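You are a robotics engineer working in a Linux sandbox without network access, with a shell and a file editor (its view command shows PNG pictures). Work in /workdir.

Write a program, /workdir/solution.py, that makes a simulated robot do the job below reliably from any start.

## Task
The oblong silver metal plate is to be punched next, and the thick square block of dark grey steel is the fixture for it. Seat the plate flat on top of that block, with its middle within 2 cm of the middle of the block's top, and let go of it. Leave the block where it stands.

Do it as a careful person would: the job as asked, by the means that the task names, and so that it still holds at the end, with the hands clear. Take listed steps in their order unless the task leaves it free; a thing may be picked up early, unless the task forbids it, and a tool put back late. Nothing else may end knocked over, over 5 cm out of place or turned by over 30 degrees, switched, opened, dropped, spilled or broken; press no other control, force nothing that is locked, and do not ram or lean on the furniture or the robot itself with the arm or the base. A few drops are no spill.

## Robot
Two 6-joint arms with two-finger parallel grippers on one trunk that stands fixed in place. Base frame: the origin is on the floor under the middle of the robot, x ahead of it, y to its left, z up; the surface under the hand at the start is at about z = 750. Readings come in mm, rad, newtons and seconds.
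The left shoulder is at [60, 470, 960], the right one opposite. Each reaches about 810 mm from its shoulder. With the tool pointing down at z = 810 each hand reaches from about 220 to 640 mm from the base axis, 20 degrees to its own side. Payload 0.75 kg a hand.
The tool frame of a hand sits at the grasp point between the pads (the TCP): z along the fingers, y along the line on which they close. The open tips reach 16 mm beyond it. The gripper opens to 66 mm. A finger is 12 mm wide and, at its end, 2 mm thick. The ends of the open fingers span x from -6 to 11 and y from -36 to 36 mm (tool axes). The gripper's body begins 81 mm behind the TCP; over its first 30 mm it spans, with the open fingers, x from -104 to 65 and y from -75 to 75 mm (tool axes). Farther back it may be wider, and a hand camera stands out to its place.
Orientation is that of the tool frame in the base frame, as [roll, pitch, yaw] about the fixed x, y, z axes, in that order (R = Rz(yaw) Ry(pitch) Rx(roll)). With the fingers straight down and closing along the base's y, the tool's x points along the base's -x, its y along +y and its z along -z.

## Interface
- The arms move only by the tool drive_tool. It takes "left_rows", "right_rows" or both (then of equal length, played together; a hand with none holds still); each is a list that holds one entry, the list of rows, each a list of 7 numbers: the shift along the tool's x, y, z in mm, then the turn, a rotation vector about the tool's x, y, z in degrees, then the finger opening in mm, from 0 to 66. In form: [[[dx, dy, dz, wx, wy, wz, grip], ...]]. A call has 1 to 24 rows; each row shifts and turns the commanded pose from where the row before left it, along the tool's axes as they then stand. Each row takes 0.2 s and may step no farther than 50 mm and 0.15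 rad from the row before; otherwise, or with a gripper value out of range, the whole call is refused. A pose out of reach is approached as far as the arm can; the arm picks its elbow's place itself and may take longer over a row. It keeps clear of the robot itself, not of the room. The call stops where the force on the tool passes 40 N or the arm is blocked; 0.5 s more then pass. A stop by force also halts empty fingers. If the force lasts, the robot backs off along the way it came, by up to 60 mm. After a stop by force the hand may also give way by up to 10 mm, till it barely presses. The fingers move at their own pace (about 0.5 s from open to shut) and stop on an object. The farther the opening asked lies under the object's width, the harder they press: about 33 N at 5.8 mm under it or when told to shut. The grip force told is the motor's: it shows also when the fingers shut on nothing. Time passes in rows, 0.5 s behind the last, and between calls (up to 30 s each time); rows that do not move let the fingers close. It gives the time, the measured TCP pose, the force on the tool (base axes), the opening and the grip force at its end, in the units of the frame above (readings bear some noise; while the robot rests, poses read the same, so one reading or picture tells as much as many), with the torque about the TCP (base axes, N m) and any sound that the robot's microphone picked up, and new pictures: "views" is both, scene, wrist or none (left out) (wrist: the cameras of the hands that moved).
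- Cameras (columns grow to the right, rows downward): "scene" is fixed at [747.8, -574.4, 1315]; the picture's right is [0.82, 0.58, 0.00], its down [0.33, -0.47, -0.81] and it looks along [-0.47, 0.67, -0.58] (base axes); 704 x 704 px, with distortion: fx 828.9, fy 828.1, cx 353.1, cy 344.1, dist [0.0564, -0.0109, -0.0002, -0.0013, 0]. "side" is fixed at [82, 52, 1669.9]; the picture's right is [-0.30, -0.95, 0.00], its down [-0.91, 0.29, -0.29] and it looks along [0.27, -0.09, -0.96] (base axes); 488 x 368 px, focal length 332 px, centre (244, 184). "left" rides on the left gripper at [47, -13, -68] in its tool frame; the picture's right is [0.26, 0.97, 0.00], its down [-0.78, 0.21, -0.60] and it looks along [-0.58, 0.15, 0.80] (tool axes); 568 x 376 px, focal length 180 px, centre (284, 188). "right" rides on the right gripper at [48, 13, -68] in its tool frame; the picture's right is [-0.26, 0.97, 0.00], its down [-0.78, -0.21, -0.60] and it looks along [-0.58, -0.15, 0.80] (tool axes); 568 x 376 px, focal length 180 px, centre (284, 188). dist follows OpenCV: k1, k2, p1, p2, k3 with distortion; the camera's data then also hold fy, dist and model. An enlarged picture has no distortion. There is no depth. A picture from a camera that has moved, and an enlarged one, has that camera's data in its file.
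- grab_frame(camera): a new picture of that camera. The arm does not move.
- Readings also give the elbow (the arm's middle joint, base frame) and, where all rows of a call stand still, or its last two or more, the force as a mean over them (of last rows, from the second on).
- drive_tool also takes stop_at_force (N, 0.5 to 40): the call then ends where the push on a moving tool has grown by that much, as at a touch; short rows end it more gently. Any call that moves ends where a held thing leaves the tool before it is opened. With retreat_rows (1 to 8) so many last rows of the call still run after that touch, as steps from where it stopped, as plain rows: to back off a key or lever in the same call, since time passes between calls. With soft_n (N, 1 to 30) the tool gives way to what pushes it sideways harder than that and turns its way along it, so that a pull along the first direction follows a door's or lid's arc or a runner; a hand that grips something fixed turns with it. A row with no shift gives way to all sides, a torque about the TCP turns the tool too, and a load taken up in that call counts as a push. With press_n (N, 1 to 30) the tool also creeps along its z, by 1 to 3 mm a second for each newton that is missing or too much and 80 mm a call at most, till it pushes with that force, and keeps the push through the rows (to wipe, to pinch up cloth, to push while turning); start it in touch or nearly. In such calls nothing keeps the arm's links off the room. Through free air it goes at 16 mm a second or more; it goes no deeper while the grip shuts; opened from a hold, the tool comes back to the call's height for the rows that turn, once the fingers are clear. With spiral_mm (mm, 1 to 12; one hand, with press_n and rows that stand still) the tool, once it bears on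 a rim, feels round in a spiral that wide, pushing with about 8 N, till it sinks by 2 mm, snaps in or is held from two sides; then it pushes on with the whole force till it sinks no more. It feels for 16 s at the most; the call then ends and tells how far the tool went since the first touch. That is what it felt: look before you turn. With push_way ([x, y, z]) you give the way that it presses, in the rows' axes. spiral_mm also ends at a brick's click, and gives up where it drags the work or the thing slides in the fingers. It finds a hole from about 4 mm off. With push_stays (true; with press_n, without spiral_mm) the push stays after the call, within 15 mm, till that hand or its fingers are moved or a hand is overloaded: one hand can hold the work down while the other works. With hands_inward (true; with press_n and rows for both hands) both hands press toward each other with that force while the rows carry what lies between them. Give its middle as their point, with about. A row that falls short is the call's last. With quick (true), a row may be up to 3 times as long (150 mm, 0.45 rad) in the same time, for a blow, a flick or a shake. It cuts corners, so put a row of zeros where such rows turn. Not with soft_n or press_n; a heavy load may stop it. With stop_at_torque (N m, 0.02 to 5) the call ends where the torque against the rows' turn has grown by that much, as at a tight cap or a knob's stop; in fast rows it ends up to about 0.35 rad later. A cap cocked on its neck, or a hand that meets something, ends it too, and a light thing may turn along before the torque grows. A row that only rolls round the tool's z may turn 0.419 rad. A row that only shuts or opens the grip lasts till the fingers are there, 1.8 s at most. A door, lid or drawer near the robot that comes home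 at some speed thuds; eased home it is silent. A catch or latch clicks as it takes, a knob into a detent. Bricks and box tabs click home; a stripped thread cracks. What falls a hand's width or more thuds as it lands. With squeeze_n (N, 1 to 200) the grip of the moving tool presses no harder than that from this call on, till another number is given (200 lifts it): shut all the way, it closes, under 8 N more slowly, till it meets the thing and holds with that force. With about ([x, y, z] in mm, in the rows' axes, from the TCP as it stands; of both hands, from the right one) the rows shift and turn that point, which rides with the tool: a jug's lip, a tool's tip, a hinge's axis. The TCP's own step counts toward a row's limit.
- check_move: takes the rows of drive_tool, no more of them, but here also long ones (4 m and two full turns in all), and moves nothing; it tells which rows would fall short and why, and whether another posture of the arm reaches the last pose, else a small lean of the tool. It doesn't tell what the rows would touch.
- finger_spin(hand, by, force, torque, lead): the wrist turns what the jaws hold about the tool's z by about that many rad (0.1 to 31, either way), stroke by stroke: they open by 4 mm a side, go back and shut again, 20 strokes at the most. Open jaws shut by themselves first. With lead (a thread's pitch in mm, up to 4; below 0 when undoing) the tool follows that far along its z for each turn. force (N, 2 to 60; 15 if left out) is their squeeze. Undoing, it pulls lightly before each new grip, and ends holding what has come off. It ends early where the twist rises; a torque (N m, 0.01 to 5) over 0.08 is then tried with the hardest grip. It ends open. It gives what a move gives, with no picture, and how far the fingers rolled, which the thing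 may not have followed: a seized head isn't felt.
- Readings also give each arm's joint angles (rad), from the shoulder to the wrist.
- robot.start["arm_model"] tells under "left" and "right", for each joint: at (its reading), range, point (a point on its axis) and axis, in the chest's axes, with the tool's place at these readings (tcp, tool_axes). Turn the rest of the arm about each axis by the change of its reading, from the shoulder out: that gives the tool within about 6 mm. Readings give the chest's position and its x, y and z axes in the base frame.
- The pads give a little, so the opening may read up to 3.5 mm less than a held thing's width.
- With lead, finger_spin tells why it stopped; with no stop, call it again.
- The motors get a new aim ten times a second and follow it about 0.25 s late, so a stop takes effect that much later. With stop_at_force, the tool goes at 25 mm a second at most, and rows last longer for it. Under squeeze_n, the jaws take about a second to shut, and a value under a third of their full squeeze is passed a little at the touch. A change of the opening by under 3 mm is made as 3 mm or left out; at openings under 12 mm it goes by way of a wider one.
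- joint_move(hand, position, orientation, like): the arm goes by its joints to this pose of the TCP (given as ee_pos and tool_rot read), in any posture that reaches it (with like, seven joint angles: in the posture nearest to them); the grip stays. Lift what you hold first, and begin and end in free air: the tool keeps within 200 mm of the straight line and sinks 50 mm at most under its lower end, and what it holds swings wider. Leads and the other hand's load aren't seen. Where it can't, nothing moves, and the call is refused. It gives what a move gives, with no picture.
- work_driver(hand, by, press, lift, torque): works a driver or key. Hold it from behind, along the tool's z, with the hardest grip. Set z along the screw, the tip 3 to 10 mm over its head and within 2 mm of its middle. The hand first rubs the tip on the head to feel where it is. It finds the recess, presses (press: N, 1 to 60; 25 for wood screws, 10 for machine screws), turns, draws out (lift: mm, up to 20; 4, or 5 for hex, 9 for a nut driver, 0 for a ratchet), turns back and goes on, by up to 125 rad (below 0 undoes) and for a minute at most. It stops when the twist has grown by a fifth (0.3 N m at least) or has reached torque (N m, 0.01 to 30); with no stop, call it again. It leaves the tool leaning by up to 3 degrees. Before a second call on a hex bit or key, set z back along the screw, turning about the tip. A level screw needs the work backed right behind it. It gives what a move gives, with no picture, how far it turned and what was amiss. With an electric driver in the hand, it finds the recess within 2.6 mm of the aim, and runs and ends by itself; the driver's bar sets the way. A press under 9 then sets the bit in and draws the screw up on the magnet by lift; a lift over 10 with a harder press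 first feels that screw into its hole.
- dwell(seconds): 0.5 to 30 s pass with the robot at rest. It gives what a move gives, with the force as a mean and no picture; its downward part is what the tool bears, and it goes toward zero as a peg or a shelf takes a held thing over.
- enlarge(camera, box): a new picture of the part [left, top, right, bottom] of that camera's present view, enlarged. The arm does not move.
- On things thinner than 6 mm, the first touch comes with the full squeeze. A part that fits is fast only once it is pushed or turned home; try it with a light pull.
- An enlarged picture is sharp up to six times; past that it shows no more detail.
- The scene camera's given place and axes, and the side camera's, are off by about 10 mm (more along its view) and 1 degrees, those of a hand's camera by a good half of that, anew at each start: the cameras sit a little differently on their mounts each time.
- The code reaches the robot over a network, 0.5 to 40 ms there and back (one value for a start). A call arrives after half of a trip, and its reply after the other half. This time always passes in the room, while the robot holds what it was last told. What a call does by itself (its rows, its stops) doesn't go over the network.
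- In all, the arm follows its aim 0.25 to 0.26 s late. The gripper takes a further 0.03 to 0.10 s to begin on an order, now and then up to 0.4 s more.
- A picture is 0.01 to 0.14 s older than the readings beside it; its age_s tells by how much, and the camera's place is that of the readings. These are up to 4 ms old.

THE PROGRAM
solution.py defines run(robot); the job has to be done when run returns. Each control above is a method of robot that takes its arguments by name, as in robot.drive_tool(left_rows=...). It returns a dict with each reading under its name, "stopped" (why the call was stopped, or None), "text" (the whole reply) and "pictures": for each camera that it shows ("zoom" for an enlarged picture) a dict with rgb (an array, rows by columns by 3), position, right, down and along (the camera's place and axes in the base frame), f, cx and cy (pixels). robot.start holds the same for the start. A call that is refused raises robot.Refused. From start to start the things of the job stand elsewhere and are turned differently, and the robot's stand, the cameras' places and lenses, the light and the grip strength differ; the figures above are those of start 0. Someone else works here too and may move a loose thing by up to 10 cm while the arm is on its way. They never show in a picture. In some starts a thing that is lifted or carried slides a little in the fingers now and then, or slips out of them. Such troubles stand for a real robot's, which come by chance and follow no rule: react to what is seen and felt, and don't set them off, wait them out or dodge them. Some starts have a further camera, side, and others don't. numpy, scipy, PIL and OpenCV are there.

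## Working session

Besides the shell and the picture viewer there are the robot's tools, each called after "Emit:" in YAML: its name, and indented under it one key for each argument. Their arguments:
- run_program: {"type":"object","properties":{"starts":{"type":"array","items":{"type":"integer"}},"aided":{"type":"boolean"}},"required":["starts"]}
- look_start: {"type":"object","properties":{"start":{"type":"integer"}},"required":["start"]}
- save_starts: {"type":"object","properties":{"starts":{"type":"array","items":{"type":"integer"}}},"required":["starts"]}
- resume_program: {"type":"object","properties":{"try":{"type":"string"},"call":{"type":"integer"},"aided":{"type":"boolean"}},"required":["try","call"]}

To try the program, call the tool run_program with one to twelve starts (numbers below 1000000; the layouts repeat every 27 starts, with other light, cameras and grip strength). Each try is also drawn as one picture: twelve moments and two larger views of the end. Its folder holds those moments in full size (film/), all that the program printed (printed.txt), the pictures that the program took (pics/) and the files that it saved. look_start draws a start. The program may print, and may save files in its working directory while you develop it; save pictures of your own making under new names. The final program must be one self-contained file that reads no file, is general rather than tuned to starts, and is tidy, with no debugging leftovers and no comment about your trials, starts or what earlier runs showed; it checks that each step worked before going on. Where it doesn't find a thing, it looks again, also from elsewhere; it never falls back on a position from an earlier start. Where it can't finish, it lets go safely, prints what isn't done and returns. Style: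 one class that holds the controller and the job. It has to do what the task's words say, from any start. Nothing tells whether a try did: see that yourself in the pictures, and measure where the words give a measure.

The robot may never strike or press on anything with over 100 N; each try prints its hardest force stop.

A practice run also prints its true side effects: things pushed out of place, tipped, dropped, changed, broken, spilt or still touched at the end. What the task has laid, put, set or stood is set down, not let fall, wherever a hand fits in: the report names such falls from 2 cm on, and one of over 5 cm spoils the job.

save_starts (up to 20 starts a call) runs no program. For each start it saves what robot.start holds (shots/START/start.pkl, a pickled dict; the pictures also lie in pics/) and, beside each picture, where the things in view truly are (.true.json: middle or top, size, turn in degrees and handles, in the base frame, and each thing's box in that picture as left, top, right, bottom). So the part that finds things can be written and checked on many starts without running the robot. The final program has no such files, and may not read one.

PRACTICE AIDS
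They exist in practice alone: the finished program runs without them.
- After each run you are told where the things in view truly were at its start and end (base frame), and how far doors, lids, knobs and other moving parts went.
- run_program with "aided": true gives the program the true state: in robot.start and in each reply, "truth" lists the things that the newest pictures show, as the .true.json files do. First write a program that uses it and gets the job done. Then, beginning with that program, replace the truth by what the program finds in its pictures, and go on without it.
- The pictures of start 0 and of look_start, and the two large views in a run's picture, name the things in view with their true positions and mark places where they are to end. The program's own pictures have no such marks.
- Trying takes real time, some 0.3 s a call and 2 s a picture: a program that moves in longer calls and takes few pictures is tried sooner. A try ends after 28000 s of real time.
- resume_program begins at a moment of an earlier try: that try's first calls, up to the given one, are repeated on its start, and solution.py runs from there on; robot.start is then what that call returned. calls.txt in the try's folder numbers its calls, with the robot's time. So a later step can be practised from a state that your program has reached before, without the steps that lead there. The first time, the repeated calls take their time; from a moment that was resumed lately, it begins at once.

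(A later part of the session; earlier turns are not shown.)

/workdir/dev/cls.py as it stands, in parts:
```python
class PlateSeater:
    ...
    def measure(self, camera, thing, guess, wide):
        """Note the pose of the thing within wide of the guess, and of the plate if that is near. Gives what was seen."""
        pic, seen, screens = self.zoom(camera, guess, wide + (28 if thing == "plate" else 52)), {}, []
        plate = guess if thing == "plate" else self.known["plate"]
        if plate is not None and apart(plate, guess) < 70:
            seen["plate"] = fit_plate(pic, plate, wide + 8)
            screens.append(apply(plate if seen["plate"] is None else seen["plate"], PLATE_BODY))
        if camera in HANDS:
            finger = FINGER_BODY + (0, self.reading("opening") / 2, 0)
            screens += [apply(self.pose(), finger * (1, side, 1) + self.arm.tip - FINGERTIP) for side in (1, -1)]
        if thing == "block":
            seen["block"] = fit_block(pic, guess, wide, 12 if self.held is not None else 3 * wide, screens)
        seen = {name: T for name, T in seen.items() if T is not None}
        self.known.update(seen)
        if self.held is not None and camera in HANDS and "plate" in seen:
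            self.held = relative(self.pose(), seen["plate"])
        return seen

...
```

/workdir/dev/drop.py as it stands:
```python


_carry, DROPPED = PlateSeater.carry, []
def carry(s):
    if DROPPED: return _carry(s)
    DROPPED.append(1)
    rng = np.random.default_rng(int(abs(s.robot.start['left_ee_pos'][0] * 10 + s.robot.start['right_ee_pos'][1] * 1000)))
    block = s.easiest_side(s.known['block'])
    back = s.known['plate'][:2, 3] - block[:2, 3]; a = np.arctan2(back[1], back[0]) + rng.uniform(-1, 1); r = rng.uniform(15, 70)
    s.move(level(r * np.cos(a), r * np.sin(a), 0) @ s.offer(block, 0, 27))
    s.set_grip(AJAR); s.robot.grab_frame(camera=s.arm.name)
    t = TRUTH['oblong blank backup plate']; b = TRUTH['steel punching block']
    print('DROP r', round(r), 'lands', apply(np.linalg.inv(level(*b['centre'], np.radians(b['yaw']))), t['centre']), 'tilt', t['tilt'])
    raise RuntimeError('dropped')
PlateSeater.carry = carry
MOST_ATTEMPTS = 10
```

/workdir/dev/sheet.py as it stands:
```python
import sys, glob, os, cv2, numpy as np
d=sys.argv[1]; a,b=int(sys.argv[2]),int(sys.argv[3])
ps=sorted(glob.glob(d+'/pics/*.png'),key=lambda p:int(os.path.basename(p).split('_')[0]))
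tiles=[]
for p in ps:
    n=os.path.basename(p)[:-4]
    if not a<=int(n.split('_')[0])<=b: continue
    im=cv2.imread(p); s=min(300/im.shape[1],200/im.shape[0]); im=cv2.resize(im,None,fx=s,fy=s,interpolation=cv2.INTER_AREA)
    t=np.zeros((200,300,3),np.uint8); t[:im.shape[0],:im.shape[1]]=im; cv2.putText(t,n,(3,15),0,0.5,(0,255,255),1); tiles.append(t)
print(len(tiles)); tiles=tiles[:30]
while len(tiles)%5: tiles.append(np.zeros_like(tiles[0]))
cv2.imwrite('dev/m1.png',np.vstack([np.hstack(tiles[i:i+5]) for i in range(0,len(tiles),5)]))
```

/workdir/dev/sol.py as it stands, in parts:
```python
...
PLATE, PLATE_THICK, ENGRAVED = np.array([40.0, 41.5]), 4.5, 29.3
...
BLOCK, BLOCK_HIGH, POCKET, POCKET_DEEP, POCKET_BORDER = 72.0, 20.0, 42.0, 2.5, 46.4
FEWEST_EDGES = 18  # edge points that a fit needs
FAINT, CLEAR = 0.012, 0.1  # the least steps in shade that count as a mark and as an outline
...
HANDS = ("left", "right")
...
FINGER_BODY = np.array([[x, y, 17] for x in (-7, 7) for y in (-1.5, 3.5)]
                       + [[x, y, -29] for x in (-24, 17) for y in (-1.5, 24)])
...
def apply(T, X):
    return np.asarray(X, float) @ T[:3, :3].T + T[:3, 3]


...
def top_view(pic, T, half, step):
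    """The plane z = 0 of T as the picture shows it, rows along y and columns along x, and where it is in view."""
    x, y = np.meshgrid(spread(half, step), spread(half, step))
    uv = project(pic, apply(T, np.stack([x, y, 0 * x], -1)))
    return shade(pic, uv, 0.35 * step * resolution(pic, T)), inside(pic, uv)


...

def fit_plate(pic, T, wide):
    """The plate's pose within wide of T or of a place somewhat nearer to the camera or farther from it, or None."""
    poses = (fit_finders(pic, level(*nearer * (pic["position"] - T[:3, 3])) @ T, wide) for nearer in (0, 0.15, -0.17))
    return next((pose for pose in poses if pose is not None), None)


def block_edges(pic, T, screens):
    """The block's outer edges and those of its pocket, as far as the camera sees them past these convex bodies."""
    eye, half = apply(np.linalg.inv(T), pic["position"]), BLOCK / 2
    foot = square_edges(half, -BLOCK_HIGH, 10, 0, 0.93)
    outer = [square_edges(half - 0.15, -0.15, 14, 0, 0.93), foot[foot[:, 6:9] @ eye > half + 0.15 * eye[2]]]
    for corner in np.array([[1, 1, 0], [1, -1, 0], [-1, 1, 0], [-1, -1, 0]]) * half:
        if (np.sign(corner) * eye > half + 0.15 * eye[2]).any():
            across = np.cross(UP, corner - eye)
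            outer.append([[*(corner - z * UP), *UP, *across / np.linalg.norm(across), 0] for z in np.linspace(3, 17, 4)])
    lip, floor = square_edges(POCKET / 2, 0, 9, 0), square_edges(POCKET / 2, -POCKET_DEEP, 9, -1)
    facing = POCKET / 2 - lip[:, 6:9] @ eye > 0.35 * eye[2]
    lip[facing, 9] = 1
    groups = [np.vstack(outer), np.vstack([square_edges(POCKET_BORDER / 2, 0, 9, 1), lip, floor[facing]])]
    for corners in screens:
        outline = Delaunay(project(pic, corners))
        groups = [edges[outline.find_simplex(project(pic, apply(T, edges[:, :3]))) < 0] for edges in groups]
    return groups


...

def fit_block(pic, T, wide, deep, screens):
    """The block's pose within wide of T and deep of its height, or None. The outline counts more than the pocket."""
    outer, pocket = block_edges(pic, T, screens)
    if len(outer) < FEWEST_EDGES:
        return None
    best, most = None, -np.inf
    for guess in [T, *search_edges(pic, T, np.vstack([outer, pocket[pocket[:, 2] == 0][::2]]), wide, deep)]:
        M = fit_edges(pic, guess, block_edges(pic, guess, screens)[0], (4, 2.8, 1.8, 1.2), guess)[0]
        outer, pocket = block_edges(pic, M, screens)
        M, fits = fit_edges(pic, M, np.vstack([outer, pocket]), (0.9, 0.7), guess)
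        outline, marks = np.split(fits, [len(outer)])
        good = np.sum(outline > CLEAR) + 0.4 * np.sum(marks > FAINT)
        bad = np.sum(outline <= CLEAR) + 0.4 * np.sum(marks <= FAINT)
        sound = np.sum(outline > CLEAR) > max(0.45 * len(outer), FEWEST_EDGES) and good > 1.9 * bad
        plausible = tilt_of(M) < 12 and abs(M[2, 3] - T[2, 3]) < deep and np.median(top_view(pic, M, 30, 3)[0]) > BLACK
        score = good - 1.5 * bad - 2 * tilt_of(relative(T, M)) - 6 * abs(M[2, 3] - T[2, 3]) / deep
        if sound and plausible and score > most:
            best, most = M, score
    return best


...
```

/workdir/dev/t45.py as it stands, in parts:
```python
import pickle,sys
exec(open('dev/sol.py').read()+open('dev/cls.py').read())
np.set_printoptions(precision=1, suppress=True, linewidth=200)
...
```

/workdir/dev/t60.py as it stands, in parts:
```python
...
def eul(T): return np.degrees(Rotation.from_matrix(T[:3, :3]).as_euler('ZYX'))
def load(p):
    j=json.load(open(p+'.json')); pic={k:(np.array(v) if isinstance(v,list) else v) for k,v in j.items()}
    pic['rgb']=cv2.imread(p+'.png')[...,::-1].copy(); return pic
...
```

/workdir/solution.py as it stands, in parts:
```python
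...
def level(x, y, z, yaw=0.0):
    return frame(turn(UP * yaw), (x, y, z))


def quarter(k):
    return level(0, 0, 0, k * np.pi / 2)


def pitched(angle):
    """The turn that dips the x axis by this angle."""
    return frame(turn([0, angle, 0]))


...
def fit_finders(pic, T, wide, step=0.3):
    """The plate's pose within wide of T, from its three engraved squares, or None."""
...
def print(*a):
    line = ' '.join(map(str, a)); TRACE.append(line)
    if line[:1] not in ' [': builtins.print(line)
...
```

View /workdir/dev/m1.png

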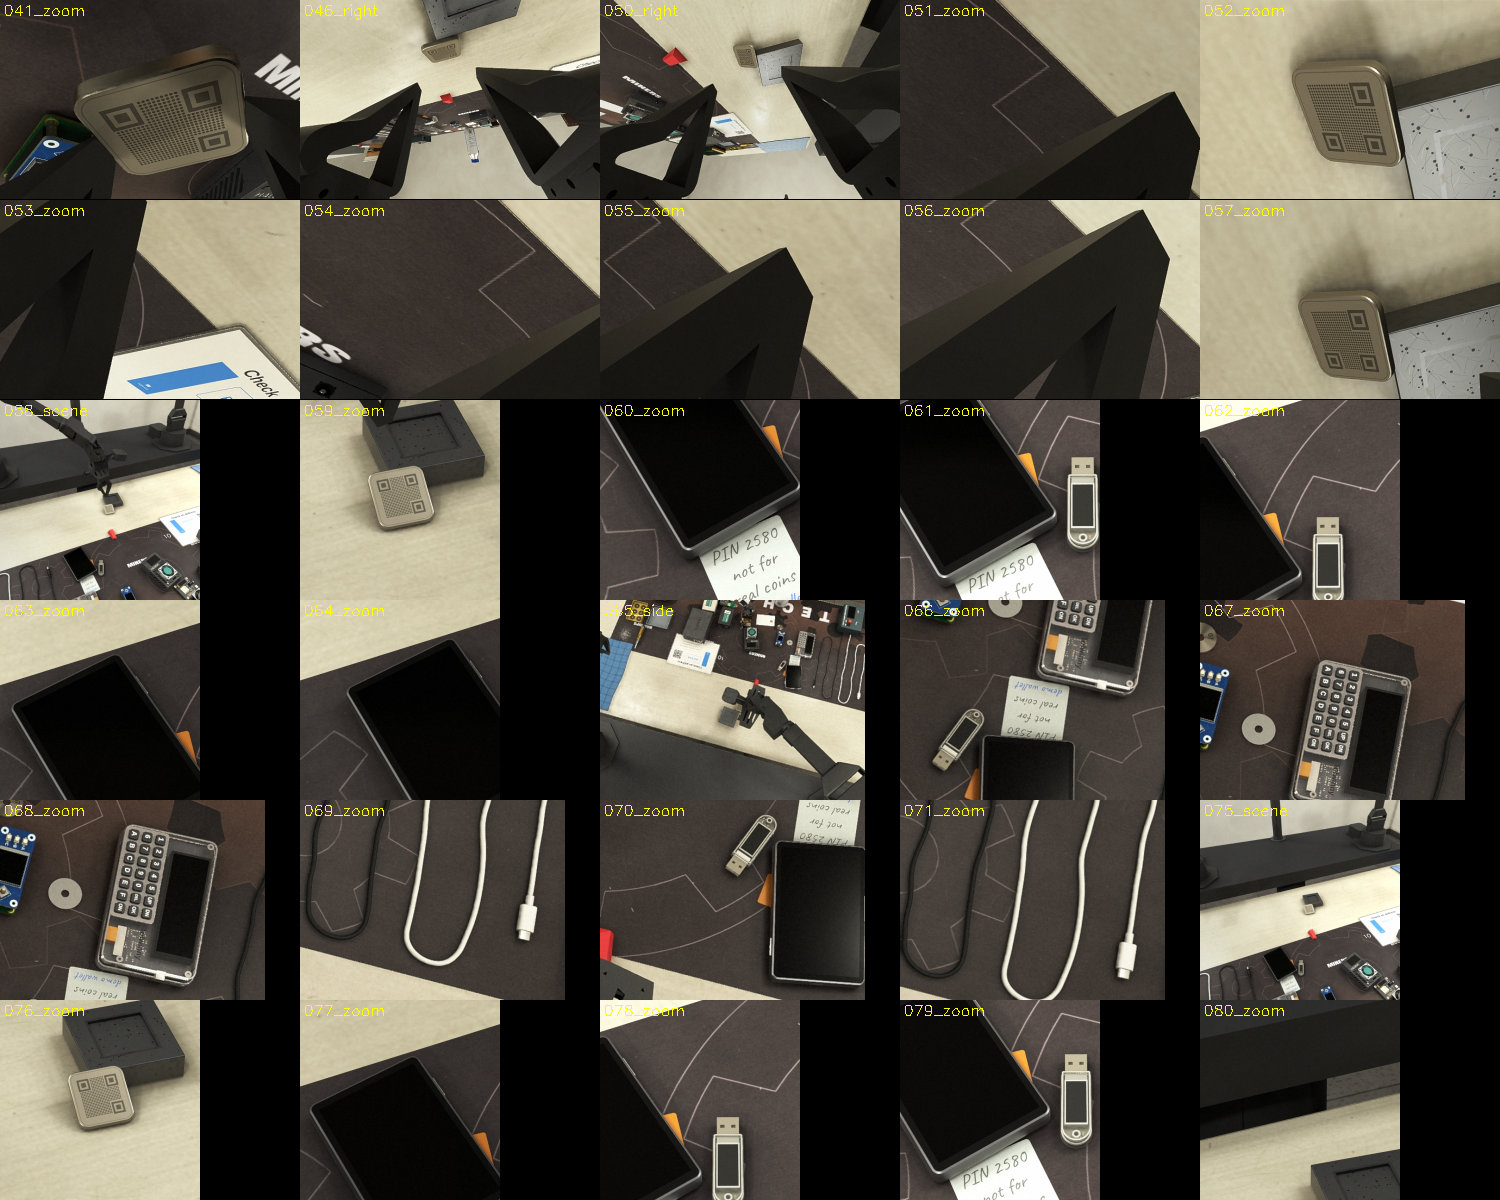

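```bash
cd /workdir; head -14 runs/055_start120/trace.txt | cut -c1-200; echo; grep -B7 -A8 "passed its limit" runs/055_start106/trace.txt | cut -c1-330; python3 dev/sheet.py runs/055_start120 0 12
```

```text
[0 0s] == locate plate right
  see#2 scene plate P [ 598.7 -206.3  750.8] [143.    0.7   0.1] TRUE [583.0, -198.0, 753.0] 143.0 0 B [294.0, 79.0] -30.0
[2 0s] == locate block right
  see#4 scene block B [311.9  71.1 764.4] [59.6  0.3 -0.5] TRUE [583.0, -198.0, 753.0] 143.0 0 B [294.0, 79.0] -30.0
  move [ 395.  470. 1001.] lean 0 miss [-0.3 -0.8 -1. ] [-1.   0.  -0.2] push -5.1 F [13.8, -0.2, 4.8]
[5 8s] == inspect block right
  move [294.  41. 881.] lean 20 miss [ 1.8 -2.  -6.4] [-1.  -0.1  0.1] push 4.4 F [-3.3, -10.4, 2.1]
  see#8 right block B [501.3  96.7 763.8] [28.6 -2.2  3.3] TRUE [583.0, -198.0, 753.0] 143.0 0 B [294.0, 79.0] -30.0
[8 12s] == inspect plate right
  move [ 578. -234.  866.] lean 20 miss [-5.4  3.  -3.6] [0.8 1.1 0.2] push 3.5 F [-18.7, -6.1, 0.0]
  see#11 right plate P [ 584.8 -190.3  742.2] [143.9   1.9   2.2] TRUE [583.0, -198.0, 753.0] 143.0 0 B [294.0, 79.0] -30.0
  fingers [-2.8  3.   8.2] 0.6 singles [-3.   2.8  8.4] 0.66 [-2.6  3.   7.8] 0.68 [-3.2  3.   9.4] 0.48
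[11 17s] == pick right
  grip 56.0 56.0 0.0

  move [399.  67. 831.] lean 16 miss [ 0.2  0.9 -8.1] [ 0.9  0.8 -0.2] push -7.4 F [0.2, 0.0, -7.4]
  see#104 left block B [398.9  66.8 777.2] [-88.9  -1.3   1.1] rel [-0.   0.7  3.2] [-0.6  3.8  0.2] TRUE [401.0, 67.0, 771.0] 178.0 3 B [401.0, 67.0] 178.0
  grip 0 0.0 22.4
  move [401.  82. 800.] lean 16 miss [ 1.9 -3.8  7.1] [-1.  -0.4  0. ] push 5.4 F [1.8, -2.9, 5.7]
    free 5.4 steps -1.7/-2.0/3.2 -2.0/-2.6/4.7 -1.9/-0.7/5.5 -1.7/-4.0/5.3 -1.8/-3.1/5.6 -1.7/-1.4/5.1 -1.8/-0.3/5.9 -1.5/-0.1/5.4 -1.7/-0.0/6.2 -1.4/-0.1/8.2 -0.8/0.0/6.9 -1.2/-0.1/9.1 -0.6/-0.0/8.3 -0.8/0.2/9.2 -0.5/0.0/8.1 -0.9/0.0/10.1
  creep 16 True left [ -0.8  -1.2 -11.7] [ 0.2  0.1 -0.2] F [9.4, -8.5, 10.7]
    free 5.4 steps -0.0/0.0/9.4 -0.6/0.0/10.5 -0.0/0.0/12.9 -0.0/0.0/12.6 -0.0/0.1/12.5 -0.0/-0.2/13.7
Setback: the arm was stopped: stopped in row 1 (left hand): the force on the tool passed its limit at 40 N (the readings are from after the stop); the commanded pose is now the measured one.
  grip 8.0 7.9 0.1
[133 125s] == inspect plate left
  move [402.  82. 877.] lean 15 miss [ 0.5  2.2 -5.4] [0.4 0.4 0.2] push -7.3 F [-0.5, 0.5, -7.5]
  see#136 left plate P [400.6  64.9 778.3] [-178.9    1.5    1.2] TRUE [400.0, 67.0, 770.0] 178.0 0 B [401.0, 67.0] 178.0
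[136 127s] == inspect block left
  move [401.  82. 877.] lean 15 miss [-0.4  0.1 -2.2] [ 0.2 -0.1  0. ] push -8.0 F [15.2, -14.8, -3.2]
  see#139 left block B [401.4  65.  777.5] [ 1.1 -1.3 -1.3] rel [-0.6 -0.3  1.5] [-0.  -0.2  0.2] TRUE [400.0, 67.0, 770.0] 178.0 0 B [401.0, 67.0] 178.0
  fingers [ 8.2 -2.2 -8.4] 0.7 singles [ 8.2 -2.2 -8.6] 0.69 [ 8.2 -2.2 -8.6] 0.69 [ 8.2 -2.2 -8.4] 0.70 [ 8.2 -2.2 -8.4] 0.70
11
```

View /workdir/dev/m1.png

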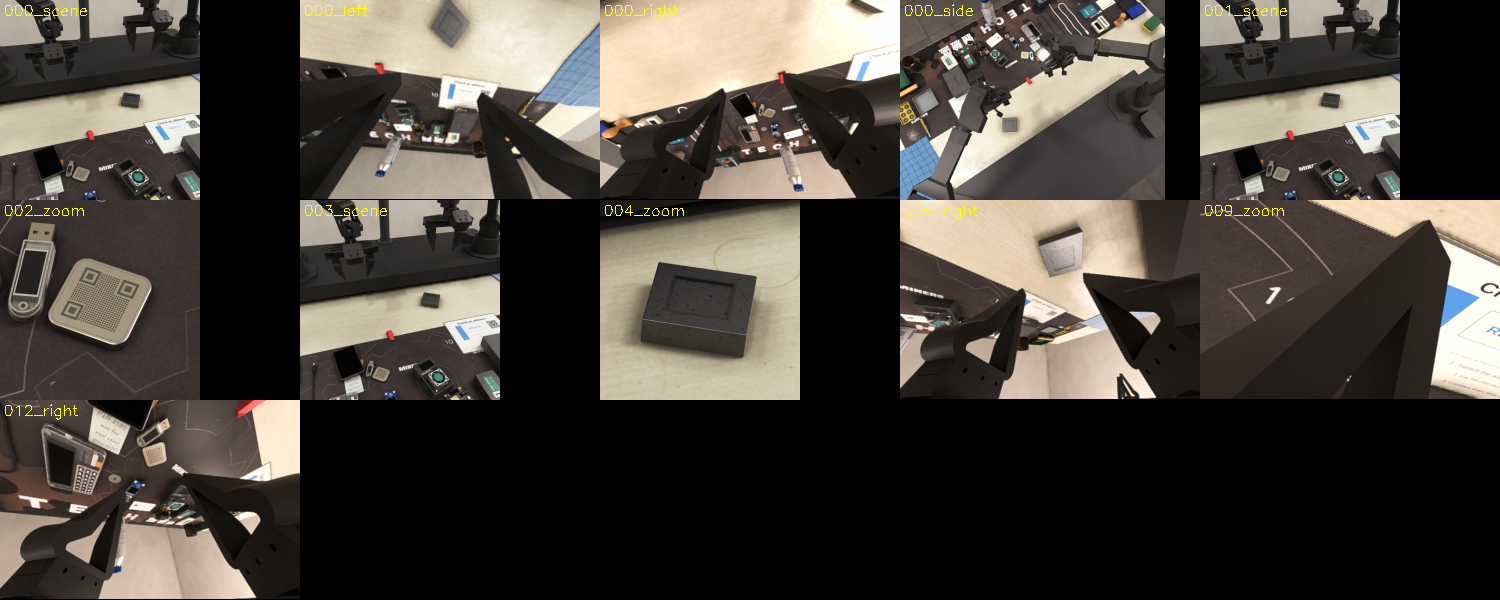

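```bash
cd /workdir; cat dev/t51.py; cat > dev/t71.py <<'E'
import sys, pickle, time, numpy as np
sys.path.insert(0,'/workdir'); sys.path.insert(0,'/workdir/dev')
import solution as S
from t60 import eul
for s in (102,104,122):
    for e in pickle.load(open(f'runs/055_start{s}/log.pkl','rb')):
        t=e['truth'].get('oblong blank backup plate')
        if e.get('grab') or t['tilt']<20 or np.linalg.norm(e['guess'][:2,3]-t['centre'][:2])>45 or e['radius']>55: continue
        pic,T=e['pic'],e['guess']; wide=e['radius']-20; out=''
        t0=time.time()
        for nearer in (0,.15,-.17):
            G=S.level(*nearer*(pic['position']-T[:3,3]))@T
            out+=' | '+('L' if S.fit_finders(pic,G,wide) is not None else '-')
            out+=''.join('T' if S.fit_finders(pic,G@S.quarter(k)@S.pitched(.5),wide) is not None else '.' for k in range(4))
        print(s,e['tag'],e['cam'],T[:3,3],round(eul(T)[0]),t['centre'],t['yaw'],out,round((time.time()-t0)/15,3))
E
python3 dev/t71.py
```

```text
import pickle,sys,time,collections
exec(open('dev/sol.py').read())
np.set_printoptions(precision=1, suppress=True, linewidth=200)
def right(c,M):
    if 'd' in c: return c['d']<100
    if c['P'] is not None and c['cam'] in HANDS:
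        d=c['P'][:3,3]-M[:3,3]; t=c['tP']+[0,0,2.25]-c['tB']-[0,0,10]
        return np.linalg.norm(d-t)<2.5+.1*np.linalg.norm(t) and np.linalg.norm(M[:2,3]-c['tB'][:2])<40
    return np.linalg.norm(M[:2,3]-c['tB'][:2])<35 and abs((np.degrees(yaw_of(M))-c['tyaw']+45)%90-45)<9
cnt=collections.Counter(); tt=[]
for c in pickle.load(open('dev/blockreg.pkl','rb'))[int(sys.argv[1])::2]:
    t=time.process_time(); M=fit_block(c['pic'],c['T'],22 if c['wide']==16 else c['wide'],12 if c['held'] else 3*c['wide'],c['screens']); tt.append(time.process_time()-t)
    near=c['d']<45 if 'd' in c else np.linalg.norm(c['T'][:2,3]-c['tB'][:2])<45
    kind='ok' if M is not None and right(c,M) else 'FALSE' if M is not None else 'miss' if near else 'none'
    cnt[kind]+=1
    if kind in('FALSE','miss'): print(kind,c['name'],c['cam'],c['wide'],c['held'],c['T'][:3,3],None if M is None else M[:3,3],c.get('tB'),flush=True)
print(cnt,np.mean(tt),max(tt))
102 43 left [441.7  91.1 755. ] 25 [442.0, 77.0, 763.0] 114.0  | -T... | -.... | -T... 0.02
102 49 left [431.8  73.3 770. ] 114 [442.0, 77.0, 763.0] 114.0  | -...T | -.... | -...T 0.023
102 51 scene [431.9 102.3 755. ] 15 [442.0, 77.0, 763.0] 114.0  | LT... | -T... | -.... 0.018
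102 55 left [438.2  90.3 755. ] 25 [442.0, 77.0, 763.0] 114.0  | LT... | -.... | -T... 0.02
102 116 left [439.4  92.5 755. ] 25 [441.0, 77.0, 763.0] 114.0  | LT... | -.... | -T... 0.019
102 124 left [442.   84.  758.3] 111 [441.0, 77.0, 763.0] 114.0  | L.... | L.... | L.... 0.018
102 126 left [440.4  80.2 758.5] 111 [441.0, 77.0, 763.0] 114.0  | L.... | -.... | L.... 0.015
102 139 left [445.7  70.3 788.6] 111 [448.0, 71.0, 793.0] 114.0  | L.... | L.... | -.... 0.014
104 44 right [365.5 -45.5 755. ] 75 [366.0, -45.0, 762.0] 84.0  | -...T | -...T | -.... 0.018
104 49 right [360.3 -53.4 755. ] 81 [366.0, -45.0, 762.0] 84.0  | -...T | -...T | -.... 0.021
104 51 scene [384.1 -53.9 755. ] 80 [366.0, -45.0, 762.0] 84.0  | -...T | -.... | -...T 0.02
104 67 scene [384.1 -53.9 755. ] 80 [366.0, -45.0, 762.0] 84.0  | -...T | -.... | -...T 0.019
104 146 scene [384.1 -53.9 755. ] 80 [366.0, -45.0, 762.0] 84.0  | -...T | -.... | -...T 0.02
122 49 right [330.4 -37.1 755. ] 35 [312.0, -40.0, 762.0] -133.0  | -...T | -.... | -...T 0.016
122 51 right [291.   -9.7 755. ] 35 [312.0, -40.0, 762.0] -133.0  | -.... | -.... | -.... 0.012
122 54 right [296.2 -17.  770. ] -134 [312.0, -40.0, 762.0] -133.0  | -.... | -.... | -.... 0.018
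122 57 scene [284.5 -31.5 755. ] 50 [312.0, -40.0, 762.0] -133.0  | -...T | L...T | -.... 0.018
122 61 right [330.8 -34.  755. ] 45 [312.0, -40.0, 762.0] -133.0  | -...T | -...T | -.... 0.014
122 66 right [297.9 -41.4 770. ] -133 [312.0, -40.0, 762.0] -133.0  | -.T.. | -.T.. | -.T.. 0.015
122 69 scene [288.  -34.4 755. ] 50 [312.0, -40.0, 762.0] -133.0  | -...T | L...T | -.... 0.017
122 72 right [305.4 -22.1 755. ] 40 [312.0, -40.0, 762.0] -133.0  | -...T | L..T. | -.... 0.017
```

```bash
cd /workdir; python3 - <<'E'
s = open('dev/sol.py').read()
old = s[s.index('def fit_plate('):s.index('def block_edges')]
s = s.replace(old, '''def fit_plate(pic, T, wide):
    """The plate's pose within wide of T, or None. It may also lie nearer to the camera or farther, or be propped up."""
    guesses = [level(*nearer * (pic["position"] - T[:3, 3])) @ T for nearer in (0, 0.15, -0.17)]
    guesses += [T @ quarter(k) @ pitched(np.arcsin(BLOCK_HIGH / PLATE[1])) for k in range(4)]
    return next((pose for pose in (fit_finders(pic, guess, wide) for guess in guesses) if pose is not None), None)


''')
open('dev/sol.py', 'w').write(s)
E
cat > dev/t72.py <<'E'
import pickle,sys,time,collections
src=open('dev/sol.py').read().replace("            best, most = M, score\n","            best, most = M, score; ST[:]=len(outer),np.sum(outline>CLEAR),len(marks),np.sum(marks>FAINT),np.sum(marks<=FAINT),round(float(np.median(top_view(pic,M,30,3)[0])),2)\n")
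ST=[]; exec(src)
np.set_printoptions(precision=1, suppress=True, linewidth=200)
if sys.argv[1]=='f':
    L=pickle.load(open('runs/055_start120/log.pkl','rb')); e=[x for x in L if x['tag']=='8'][0]; tool=[x for x in L if x['tag']=='7'][0]['tool']
    finger=FINGER_BODY+(0,33,0); scr=[apply(tool,finger*(1,s,1)) for s in (1,-1)]
    print(fit_block(e['pic'],e['guess'],14,42,scr),ST); sys.exit()
R=[]
for c in pickle.load(open('dev/blockreg.pkl','rb'))[int(sys.argv[1])::4]:
    M=fit_block(c['pic'],c['T'],22 if c['wide']==16 else c['wide'],12 if c['held'] else 3*c['wide'],c['screens'])
    if M is not None: R.append([c['held'],c['cam'] in HANDS,c['P'] is not None,*ST])
pickle.dump(R,open(f'/tmp/st{sys.argv[1]}.pkl','wb'))
E
nproc; python3 dev/t72.py f; for i in 0 1 2 3; do OMP_NUM_THREADS=1 python3 dev/t72.py $i & done; wait; python3 - <<'E'
import pickle,numpy as np
R=np.array(sum([pickle.load(open(f'/tmp/st{i}.pkl','rb')) for i in range(4)],[]),float)
for held in (0,1):
  for hand in (0,1):
    for P in (0,1):
      r=R[(R[:,0]==held)&(R[:,1]==hand)&(R[:,2]==P)]
      if len(r): print('held',held,'hand',hand,'plate',P,len(r),[np.percentile(r[:,j],[0,2,10,50]).round(1).tolist() for j in (3,4,5,6,8)])
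E
```

```text
2
[[  0.9  -0.5  -0.  501.3]
 [  0.5   0.9  -0.1  96.7]
 [  0.    0.1   1.  763.8]
 [  0.    0.    0.    1. ]] [30, np.int64(21), 0, np.int64(0), np.int64(0), 3.88]
held 0 hand 0 plate 0 50 [[56.0, 56.0, 74.0, 81.0], [51.0, 52.0, 59.6, 69.0], [72.0, 72.0, 72.0, 81.0], [40.0, 42.0, 55.0, 78.0], [4.1, 4.1, 4.2, 4.5]]
held 0 hand 1 plate 0 32 [[74.0, 74.0, 74.0, 74.0], [48.0, 51.1, 55.1, 69.0], [81.0, 81.0, 81.0, 81.0], [18.0, 18.6, 49.2, 64.5], [4.2, 4.2, 4.3, 4.7]]
held 0 hand 1 plate 1 80 [[56.0, 61.2, 73.8, 74.0], [44.0, 54.7, 60.9, 66.0], [18.0, 18.0, 27.0, 29.0], [4.0, 9.2, 15.9, 20.0], [4.6, 4.6, 4.7, 5.0]]
held 1 hand 1 plate 1 78 [[30.0, 38.6, 46.7, 55.0], [29.0, 32.2, 39.7, 48.0], [0.0, 0.0, 10.0, 23.5], [0.0, 0.0, 9.0, 20.0], [4.2, 4.3, 4.4, 4.6]]
```

```bash
cd /workdir; python3 - <<'E'
s = open('dev/sol.py').read()
s = s.replace('''def fit_block(pic, T, wide, deep, screens):
    """The block's pose within wide of T and deep of its height, or None. The outline counts more than the pocket."""
    outer, pocket = block_edges(pic, T, screens)
    if len(outer) < FEWEST_EDGES:
''', '''def fit_block(pic, T, wide, deep, fewest, screens):
    """The block's pose within wide of T and deep of its height, or None if too few points of its outline are seen."""
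    outer, pocket = block_edges(pic, T, screens)
    if len(outer) < fewest:
''').replace("max(0.45 * len(outer), FEWEST_EDGES) and", "max(0.45 * len(outer), fewest) and")
open('dev/sol.py', 'w').write(s)
c = open('dev/cls.py').read()
c = c.replace('''            seen["block"] = fit_block(pic, guess, wide, 12 if self.held is not None else 3 * wide, screens)
''', '''            deep, fewest = (3 * wide, 2 * FEWEST_EDGES) if self.held is None else (12, FEWEST_EDGES)
            seen["block"] = fit_block(pic, guess, wide, deep, fewest, screens)
''')
open('dev/cls.py', 'w').write(c)
t = open('dev/t51.py').read().replace("3*c['wide'],c['screens']", "3*c['wide'],18 if c['held'] else 36,c['screens']"); open('dev/t51.py','w').write(t)
E
for i in 0 1; do OMP_NUM_THREADS=1 python3 dev/t51.py $i & done; wait; cat dev/sol.py dev/cls.py dev/dbg.py dev/drop.py > solution.py; python3 -c "import solution"
```

```text
miss 038_start50:78 right 16 True [332.3 -21.6 764.3] None [316.  -6. 760.]
miss 038_start50:76 right 14 True [330.4 -22.3 770. ] None [316.  -6. 760.]
miss 038_start50:80 right 8 True [346.7 -17.6 770.8] None [316.  -6. 760.]
miss 038_start57:10 right 14 False [289.8 177.8 770. ] None [314. 145. 760.]
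miss 038_start61:97 left 14 True [308.4 118.5 770. ] None [339. 137. 760.]
miss 039_start75:20 right 14 False [388.8  81.8 770. ] None None
miss 039_start78:22 right 14 False [339.8 -26.  770. ] None None
miss 039_start80:22 right 14 False [287.1 122.8 770. ] None None
Counter({'none': 181, 'ok': 119, 'miss': 4}) 0.23494037605921037 0.3447947880000015
Counter({'none': 179, 'ok': 121, 'miss': 4}) 0.23900570731907902 0.32648811600000016
```

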